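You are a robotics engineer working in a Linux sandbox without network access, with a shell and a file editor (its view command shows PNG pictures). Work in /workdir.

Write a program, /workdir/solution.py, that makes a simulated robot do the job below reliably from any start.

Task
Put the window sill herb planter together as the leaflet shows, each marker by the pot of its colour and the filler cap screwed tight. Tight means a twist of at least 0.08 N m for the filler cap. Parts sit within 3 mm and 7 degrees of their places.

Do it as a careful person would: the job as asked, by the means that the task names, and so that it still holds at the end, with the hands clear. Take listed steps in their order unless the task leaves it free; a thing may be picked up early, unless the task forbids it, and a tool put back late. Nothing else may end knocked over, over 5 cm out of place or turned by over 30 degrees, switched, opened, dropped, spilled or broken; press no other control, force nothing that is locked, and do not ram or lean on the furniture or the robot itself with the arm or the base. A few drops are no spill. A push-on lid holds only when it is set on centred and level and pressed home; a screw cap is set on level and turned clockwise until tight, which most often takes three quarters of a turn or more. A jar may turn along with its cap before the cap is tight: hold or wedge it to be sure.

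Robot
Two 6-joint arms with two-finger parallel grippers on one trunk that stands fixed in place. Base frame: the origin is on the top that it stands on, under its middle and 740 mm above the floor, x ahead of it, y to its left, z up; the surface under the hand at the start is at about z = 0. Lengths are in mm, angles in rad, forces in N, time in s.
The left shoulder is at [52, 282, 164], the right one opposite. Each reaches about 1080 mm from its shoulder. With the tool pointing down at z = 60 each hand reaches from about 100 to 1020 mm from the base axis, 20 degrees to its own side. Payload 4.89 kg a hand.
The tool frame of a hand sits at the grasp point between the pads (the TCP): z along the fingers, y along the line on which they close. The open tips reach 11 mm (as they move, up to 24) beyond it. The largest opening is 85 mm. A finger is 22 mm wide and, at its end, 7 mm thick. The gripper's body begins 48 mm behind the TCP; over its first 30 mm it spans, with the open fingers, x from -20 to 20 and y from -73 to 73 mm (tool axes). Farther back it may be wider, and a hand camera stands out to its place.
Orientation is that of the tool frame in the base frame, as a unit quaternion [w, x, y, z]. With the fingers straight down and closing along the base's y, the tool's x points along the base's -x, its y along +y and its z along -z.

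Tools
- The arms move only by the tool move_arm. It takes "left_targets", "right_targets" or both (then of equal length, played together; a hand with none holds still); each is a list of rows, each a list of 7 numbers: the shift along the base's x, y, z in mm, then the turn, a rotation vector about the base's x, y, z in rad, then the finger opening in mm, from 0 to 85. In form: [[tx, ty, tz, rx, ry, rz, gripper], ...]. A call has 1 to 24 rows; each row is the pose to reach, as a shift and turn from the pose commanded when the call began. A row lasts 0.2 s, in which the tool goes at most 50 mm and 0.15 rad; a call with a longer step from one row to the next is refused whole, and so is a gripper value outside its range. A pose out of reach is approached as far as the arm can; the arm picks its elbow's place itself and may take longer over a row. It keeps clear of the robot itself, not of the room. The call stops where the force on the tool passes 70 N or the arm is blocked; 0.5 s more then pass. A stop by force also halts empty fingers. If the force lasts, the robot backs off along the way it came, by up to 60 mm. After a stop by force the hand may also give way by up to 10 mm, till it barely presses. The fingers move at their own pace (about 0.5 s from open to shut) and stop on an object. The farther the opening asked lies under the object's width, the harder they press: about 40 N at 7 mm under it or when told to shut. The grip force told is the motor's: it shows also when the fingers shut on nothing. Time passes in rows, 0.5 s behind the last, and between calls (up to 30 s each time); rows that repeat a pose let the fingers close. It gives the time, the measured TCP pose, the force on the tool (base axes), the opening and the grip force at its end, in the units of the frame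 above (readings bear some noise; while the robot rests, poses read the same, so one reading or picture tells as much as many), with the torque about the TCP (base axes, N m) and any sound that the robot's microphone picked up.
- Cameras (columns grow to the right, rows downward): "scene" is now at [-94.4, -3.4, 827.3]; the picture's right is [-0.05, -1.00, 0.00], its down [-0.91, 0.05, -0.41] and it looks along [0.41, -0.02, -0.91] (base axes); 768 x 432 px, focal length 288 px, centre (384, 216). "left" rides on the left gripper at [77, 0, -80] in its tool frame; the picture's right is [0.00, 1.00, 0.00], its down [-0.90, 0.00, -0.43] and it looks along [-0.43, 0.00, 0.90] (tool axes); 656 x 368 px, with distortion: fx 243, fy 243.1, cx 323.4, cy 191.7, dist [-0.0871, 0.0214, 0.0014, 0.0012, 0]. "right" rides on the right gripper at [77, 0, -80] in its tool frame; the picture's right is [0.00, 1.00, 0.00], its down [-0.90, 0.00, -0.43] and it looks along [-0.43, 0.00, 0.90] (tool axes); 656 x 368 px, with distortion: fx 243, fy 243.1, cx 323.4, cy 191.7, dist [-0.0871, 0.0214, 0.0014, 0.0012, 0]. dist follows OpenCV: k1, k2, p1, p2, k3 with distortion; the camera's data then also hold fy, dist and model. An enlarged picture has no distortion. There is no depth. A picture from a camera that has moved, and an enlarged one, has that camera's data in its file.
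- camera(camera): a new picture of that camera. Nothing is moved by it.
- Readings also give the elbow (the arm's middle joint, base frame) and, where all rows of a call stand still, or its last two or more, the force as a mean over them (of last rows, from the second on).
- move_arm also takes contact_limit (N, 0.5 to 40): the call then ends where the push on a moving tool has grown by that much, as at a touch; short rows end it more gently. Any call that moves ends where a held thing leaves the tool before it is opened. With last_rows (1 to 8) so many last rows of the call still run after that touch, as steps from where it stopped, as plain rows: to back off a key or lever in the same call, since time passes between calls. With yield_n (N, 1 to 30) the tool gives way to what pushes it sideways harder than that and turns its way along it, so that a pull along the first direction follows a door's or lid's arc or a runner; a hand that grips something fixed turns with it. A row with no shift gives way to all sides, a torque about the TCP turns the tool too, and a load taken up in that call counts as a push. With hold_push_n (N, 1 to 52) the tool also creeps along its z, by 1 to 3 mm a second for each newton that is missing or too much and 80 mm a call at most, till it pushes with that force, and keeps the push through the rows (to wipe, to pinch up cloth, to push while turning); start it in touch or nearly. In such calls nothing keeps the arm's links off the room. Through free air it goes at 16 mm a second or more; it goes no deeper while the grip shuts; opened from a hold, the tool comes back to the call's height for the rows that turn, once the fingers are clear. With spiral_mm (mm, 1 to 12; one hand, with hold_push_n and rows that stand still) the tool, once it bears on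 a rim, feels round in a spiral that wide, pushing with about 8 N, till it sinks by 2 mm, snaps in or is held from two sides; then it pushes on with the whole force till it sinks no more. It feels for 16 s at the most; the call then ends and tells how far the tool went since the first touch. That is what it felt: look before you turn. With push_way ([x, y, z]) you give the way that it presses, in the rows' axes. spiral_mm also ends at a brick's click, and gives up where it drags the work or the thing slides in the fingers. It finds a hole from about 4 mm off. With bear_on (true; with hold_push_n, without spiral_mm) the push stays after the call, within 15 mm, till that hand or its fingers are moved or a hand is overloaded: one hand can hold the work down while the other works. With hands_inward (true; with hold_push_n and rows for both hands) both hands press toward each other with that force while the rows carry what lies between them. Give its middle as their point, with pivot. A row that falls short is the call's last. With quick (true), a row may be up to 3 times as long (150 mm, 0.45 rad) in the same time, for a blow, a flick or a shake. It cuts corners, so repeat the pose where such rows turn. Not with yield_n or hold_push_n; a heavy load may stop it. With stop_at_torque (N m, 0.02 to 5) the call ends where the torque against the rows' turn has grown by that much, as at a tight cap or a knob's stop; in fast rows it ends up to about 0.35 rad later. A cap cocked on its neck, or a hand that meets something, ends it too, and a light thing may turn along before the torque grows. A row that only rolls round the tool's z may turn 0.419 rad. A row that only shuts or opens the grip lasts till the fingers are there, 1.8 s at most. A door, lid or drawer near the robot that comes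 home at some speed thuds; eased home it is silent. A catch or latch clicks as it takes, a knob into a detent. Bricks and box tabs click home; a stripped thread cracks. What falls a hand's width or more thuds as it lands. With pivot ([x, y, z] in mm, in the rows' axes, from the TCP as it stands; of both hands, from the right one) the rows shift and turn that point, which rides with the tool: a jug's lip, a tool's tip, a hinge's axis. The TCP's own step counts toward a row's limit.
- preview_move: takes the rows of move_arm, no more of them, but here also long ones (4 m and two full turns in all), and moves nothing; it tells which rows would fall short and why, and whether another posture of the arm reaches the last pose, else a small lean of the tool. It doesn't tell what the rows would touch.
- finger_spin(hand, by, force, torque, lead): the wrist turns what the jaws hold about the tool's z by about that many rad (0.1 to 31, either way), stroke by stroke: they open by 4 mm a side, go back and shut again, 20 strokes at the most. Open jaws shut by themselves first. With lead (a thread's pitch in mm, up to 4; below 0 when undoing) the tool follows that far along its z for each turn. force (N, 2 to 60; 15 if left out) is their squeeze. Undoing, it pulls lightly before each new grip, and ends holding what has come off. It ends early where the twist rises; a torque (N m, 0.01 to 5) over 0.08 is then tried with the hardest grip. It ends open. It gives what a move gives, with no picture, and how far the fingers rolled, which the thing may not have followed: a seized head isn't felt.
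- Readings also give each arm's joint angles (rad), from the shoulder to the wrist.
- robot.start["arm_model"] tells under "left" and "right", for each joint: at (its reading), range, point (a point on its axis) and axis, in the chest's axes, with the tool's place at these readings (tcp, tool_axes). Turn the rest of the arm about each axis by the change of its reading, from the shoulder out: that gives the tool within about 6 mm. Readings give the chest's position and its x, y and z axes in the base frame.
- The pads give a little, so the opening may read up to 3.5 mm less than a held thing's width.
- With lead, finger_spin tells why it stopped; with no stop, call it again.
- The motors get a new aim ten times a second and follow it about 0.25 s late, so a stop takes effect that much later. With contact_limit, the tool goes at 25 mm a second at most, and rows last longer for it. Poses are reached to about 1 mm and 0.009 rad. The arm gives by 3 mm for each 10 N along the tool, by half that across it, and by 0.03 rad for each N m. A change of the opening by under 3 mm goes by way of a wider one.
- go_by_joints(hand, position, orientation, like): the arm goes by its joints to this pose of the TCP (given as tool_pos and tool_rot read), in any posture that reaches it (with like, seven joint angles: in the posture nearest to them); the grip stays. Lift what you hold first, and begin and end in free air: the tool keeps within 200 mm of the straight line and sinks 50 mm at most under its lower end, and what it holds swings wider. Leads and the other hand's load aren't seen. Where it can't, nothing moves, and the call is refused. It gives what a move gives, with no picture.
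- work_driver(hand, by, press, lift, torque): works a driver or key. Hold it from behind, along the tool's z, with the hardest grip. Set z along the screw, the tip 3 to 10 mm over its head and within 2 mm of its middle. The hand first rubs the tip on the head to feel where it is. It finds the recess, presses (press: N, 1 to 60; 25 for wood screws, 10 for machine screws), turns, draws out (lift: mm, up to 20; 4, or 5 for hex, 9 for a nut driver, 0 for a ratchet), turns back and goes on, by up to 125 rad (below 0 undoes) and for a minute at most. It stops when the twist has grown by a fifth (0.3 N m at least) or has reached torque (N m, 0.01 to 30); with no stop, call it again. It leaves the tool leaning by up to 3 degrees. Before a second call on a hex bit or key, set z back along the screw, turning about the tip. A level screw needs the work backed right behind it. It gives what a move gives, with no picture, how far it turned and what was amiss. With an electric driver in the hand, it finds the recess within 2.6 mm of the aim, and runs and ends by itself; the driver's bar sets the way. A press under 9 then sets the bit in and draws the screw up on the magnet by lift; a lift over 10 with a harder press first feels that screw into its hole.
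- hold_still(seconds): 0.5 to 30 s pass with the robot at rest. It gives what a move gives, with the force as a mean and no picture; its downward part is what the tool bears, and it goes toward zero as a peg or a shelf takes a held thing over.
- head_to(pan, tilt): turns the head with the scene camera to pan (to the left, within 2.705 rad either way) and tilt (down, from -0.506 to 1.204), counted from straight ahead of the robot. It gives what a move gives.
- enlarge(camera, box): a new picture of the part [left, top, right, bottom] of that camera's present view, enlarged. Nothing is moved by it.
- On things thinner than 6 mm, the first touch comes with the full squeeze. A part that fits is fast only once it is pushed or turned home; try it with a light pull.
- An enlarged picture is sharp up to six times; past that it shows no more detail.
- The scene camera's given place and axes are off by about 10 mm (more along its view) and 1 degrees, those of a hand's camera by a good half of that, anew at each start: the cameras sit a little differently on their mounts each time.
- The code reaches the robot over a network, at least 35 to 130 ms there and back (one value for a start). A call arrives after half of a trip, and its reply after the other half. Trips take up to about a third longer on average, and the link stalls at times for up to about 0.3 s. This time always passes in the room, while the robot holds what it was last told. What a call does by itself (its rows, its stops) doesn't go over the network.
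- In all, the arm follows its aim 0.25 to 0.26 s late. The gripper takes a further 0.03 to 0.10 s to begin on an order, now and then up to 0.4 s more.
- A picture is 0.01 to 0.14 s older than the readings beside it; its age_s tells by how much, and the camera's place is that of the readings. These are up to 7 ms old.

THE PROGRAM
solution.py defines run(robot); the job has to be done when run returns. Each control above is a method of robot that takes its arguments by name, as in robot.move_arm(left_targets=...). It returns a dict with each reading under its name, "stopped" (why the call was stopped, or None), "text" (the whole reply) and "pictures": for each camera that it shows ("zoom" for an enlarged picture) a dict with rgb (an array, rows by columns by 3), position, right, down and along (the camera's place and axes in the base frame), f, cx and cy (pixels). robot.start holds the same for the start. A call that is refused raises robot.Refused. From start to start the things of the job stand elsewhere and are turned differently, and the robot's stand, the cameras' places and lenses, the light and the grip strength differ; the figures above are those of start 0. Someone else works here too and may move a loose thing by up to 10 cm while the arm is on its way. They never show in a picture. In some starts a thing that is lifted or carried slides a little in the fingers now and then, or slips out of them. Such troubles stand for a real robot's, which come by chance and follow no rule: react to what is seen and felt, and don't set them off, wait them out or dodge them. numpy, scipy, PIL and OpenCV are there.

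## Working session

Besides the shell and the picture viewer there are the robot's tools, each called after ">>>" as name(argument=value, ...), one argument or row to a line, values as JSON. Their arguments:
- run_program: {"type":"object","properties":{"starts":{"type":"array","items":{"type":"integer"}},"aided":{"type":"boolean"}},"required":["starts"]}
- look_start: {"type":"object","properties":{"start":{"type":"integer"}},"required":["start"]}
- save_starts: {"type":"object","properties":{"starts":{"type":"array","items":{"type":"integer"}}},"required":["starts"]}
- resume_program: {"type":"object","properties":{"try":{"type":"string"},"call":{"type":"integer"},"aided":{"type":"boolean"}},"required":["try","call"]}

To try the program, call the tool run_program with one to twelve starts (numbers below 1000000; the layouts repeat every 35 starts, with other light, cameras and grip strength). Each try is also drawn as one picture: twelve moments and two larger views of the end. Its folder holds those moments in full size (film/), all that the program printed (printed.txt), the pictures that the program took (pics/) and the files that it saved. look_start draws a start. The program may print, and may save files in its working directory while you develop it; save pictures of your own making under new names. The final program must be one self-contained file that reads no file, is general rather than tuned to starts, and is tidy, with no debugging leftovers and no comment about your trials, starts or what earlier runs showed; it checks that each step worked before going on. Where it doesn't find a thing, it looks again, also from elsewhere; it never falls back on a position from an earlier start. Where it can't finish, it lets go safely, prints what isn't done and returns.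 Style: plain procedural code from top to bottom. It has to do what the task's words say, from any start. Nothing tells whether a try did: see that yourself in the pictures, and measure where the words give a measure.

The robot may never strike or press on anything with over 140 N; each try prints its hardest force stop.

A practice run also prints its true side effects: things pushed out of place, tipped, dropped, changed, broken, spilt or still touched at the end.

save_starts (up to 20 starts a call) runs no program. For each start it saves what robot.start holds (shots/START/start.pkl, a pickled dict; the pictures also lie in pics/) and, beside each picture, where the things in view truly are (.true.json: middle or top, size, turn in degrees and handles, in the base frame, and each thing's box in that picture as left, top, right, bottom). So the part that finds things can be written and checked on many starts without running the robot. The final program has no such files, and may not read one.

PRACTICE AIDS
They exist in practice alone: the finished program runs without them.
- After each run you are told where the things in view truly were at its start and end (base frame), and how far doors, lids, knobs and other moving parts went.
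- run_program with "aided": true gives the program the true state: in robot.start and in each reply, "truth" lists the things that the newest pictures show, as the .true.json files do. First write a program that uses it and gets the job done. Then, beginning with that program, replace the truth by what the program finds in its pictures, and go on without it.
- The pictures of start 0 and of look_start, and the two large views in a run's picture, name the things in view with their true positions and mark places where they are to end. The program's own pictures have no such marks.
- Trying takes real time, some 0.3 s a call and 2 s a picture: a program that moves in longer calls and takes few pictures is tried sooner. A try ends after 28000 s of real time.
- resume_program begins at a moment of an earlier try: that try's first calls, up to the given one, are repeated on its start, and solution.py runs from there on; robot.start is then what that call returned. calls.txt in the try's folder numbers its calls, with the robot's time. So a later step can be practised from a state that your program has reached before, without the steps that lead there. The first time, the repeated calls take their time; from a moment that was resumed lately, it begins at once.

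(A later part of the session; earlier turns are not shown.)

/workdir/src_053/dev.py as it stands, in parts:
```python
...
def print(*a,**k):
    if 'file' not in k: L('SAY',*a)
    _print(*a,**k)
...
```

```bash
cd /workdir
python3 - <<'E'
import numpy as np
# trough, lid(x,y,yaw), cups x3, basil pot, sage pot, chives pot, markers b/s/c (x,y,yaw), tube, stick, cap
R={
200:((397,-15,-108),(396,-15,-108),[(439,82),(414,11),(391,-62)],[(440,82),(415,10),(391,-62)],[(397,97,-108),(373,24,-108),(349,-48,-108)],(386,-129),(385,-129),(344,-117)),
201:((413,-37,-88),(412,-36,-88),[(419,70),(422,-5),(424,-82)],[(419,70),(421,-6),(424,-83)],[(375,69,-88),(377,-7,-88),(380,-83,-88)],(442,-148),(441,-148),(398,-150)),
202:((418,-23,-93),(418,-23,-93),[(433,83),(429,6),(425,-70)],[(434,82),(430,6),(425,-70)],[(390,85,-93),(385,9,-93),(381,-67,-93)],(436,-137),(436,-137),(393,-135)),
203:((412,9,-80),(412,9,-80),[(405,116),(417,40),(430,-35)],[(405,117),(417,40),(429,-36)],[(361,108,-80),(374,33,-80),(387,-42,-80)],(457,-98),(456,-98),(414,-105)),
204:((370,45,-94),(370,45,-94),[(387,151),(382,74),(377,-1)],[(388,150),(382,74),(376,-2)],[(344,153,-94),(338,77,-94),(332,2,-94)],(387,-69),(386,-69),(343,-66)),
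205:((347,-64,-94),(347,-65,-94),[(365,40),(359,-36),(353,-112)],[(365,40),(359,-36),(353,-111)],[(321,44,-95),(315,-32,-94),(309,-108,-95)],(364,-179),(364,-179),(320,-176)),
206:((325,-34,-83),(324,-35,-83),[(321,71),(330,-3),(341,-79)],[(322,71),(330,-4),(341,-80)],[(277,67,-83),(287,-9,-83),(296,-84,-83)],(365,-144),(364,-144),(321,-149)),
207:((412,-7,-94),(412,-8,-94),[(430,98),(425,21),(419,-54)],[(430,97),(424,21),(420,-54)],[(386,101,-94),(380,25,-94),(375,-51,-95)],(429,-123),(428,-123),(385,-119)),
208:((360,16,-86),(360,16,-86),[(362,123),(367,47),(373,-29)],[(363,122),(368,47),(373,-29)],[(318,120,-85),(324,44,-86),(329,-32,-85)],(394,-95),(394,-95),(349,-98)),
209:((404,-21,-79),(403,-21,-79),[(393,86),(407,11),(421,-64)],[(392,85),(406,11),(421,-65)],[(350,77,-79),(364,3,-79),(378,-72,-79)],(451,-126),(450,-126),(407,-135))}
for k,(t,l,c,p,m,tu,st,cap) in R.items():
    a=np.radians(l[2]); M=np.array([[np.cos(a),-np.sin(a)],[np.sin(a),np.cos(a)]]); e=lambda q,w:np.linalg.norm(np.array(q[:2])-l[:2]-M@w)
    X=(-106,-30,46)
    errs=[e(t,(0,0))]+[e(q,(x,10)) for q,x in zip(c,X)]+[e(q,(x,10)) for q,x in zip(p,X)]+[e(q,(x,-34)) for q,x in zip(m,X)]+[e(tu,(113,26)),e(st,(113,26)),e(cap,(113,-18))]
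    print(k,'worst offset %.1f mm'%max(errs),'worst turn',max(abs(q[2]-l[2]) for q in m+[t]),'deg')
E
cmp solution.py final_058.py && echo same; grep -c finger_spin runs/058_start20*/calls.txt
```

```text
200 worst offset 1.9 mm worst turn 0 deg
201 worst offset 1.4 mm worst turn 0 deg
202 worst offset 2.1 mm worst turn 0 deg
203 worst offset 2.4 mm worst turn 0 deg
204 worst offset 2.1 mm worst turn 0 deg
205 worst offset 1.3 mm worst turn 1 deg
206 worst offset 1.6 mm worst turn 0 deg
207 worst offset 2.1 mm worst turn 1 deg
208 worst offset 1.0 mm worst turn 1 deg
209 worst offset 1.3 mm worst turn 0 deg
same
runs/058_start200/calls.txt:2
runs/058_start201/calls.txt:2
runs/058_start202/calls.txt:2
runs/058_start203/calls.txt:2
runs/058_start204/calls.txt:2
runs/058_start205/calls.txt:2
runs/058_start206/calls.txt:2
runs/058_start207/calls.txt:2
runs/058_start208/calls.txt:2
runs/058_start209/calls.txt:2
```

View /workdir/runs/058_start207/film.png

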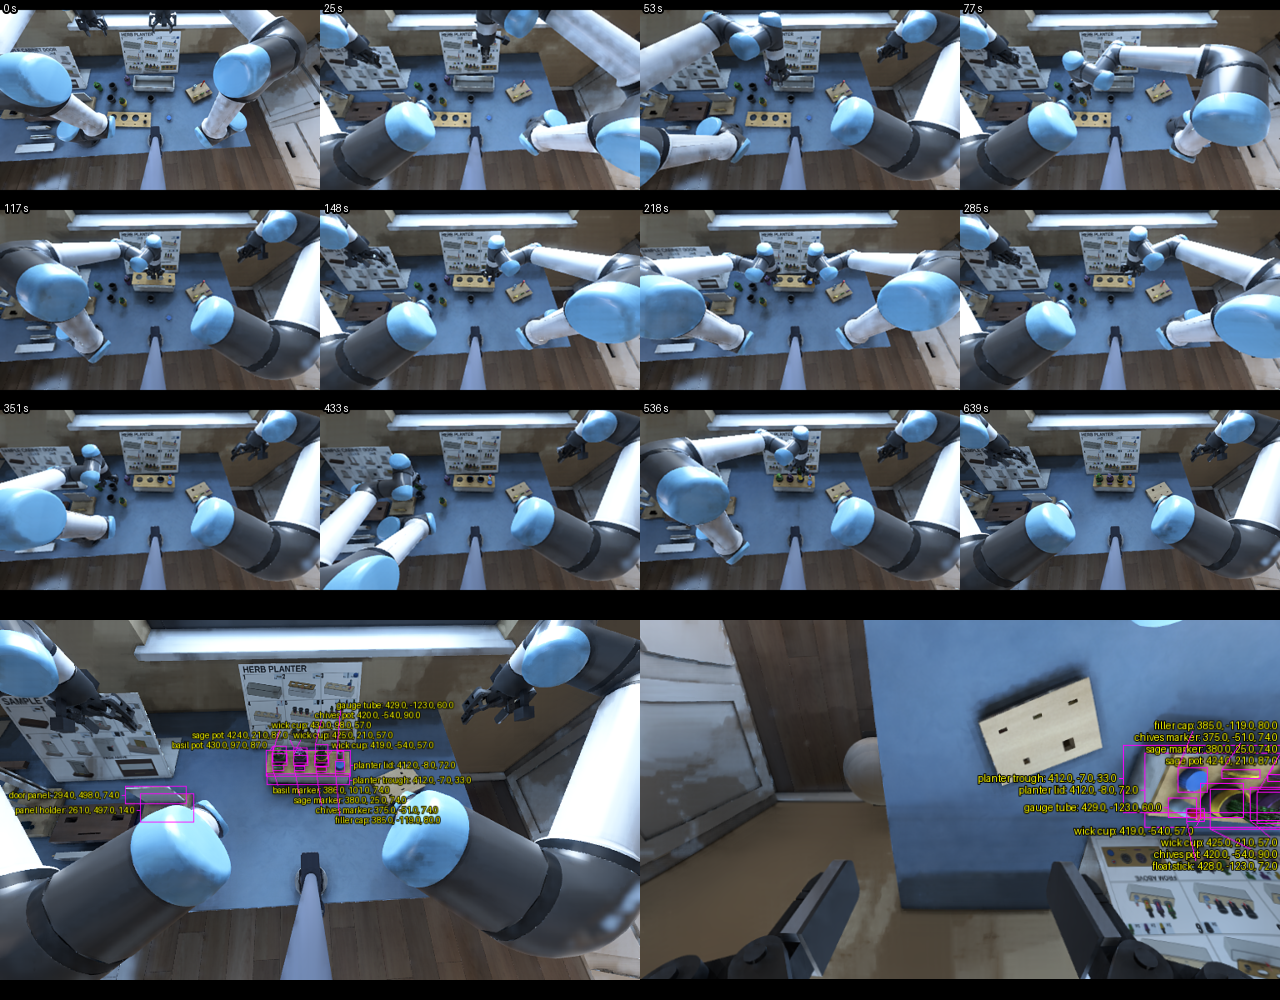

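View /workdir/runs/058_start208/film.png

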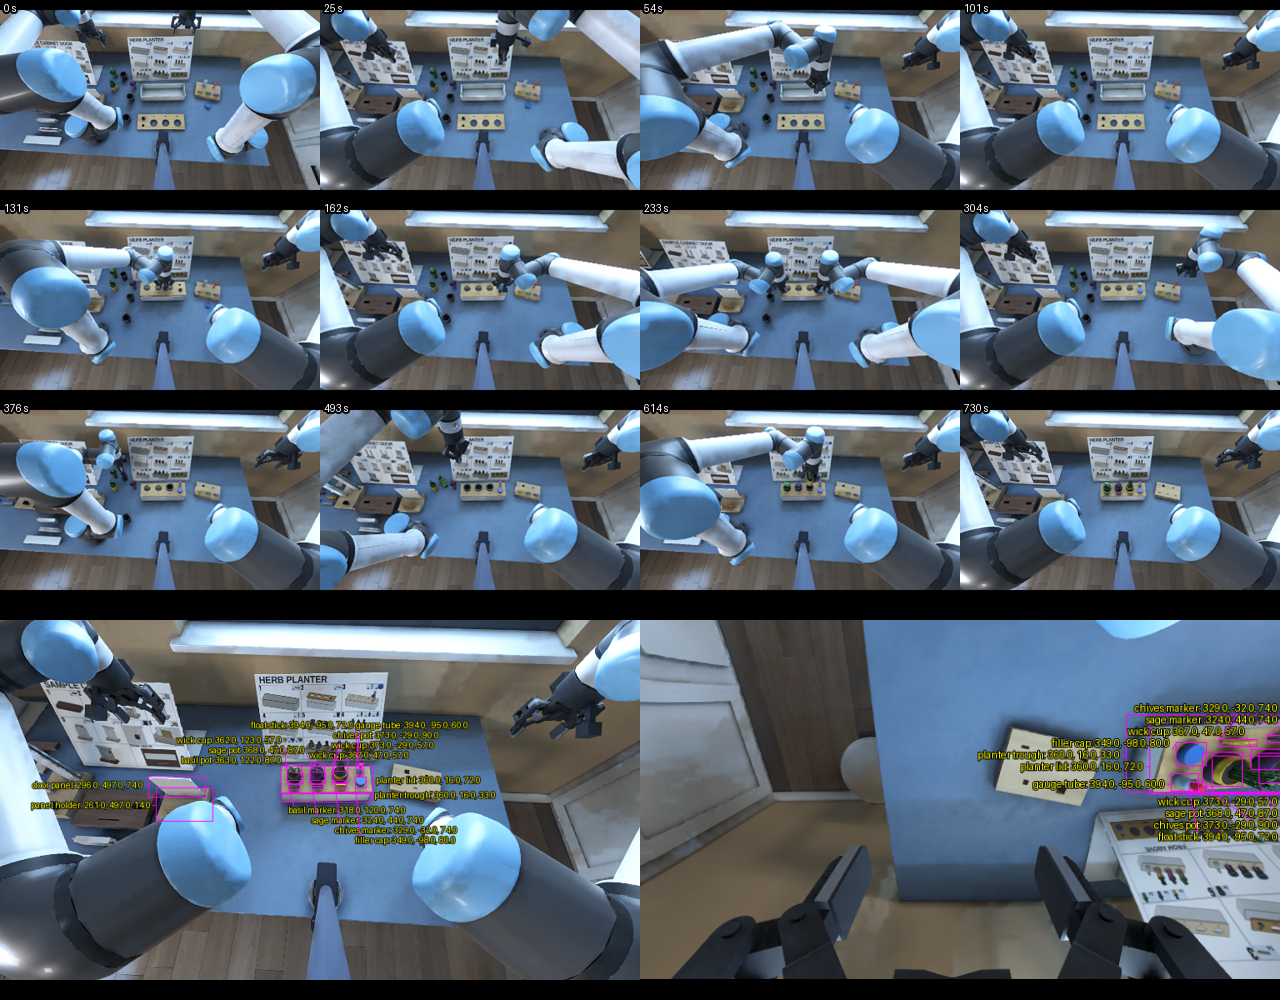

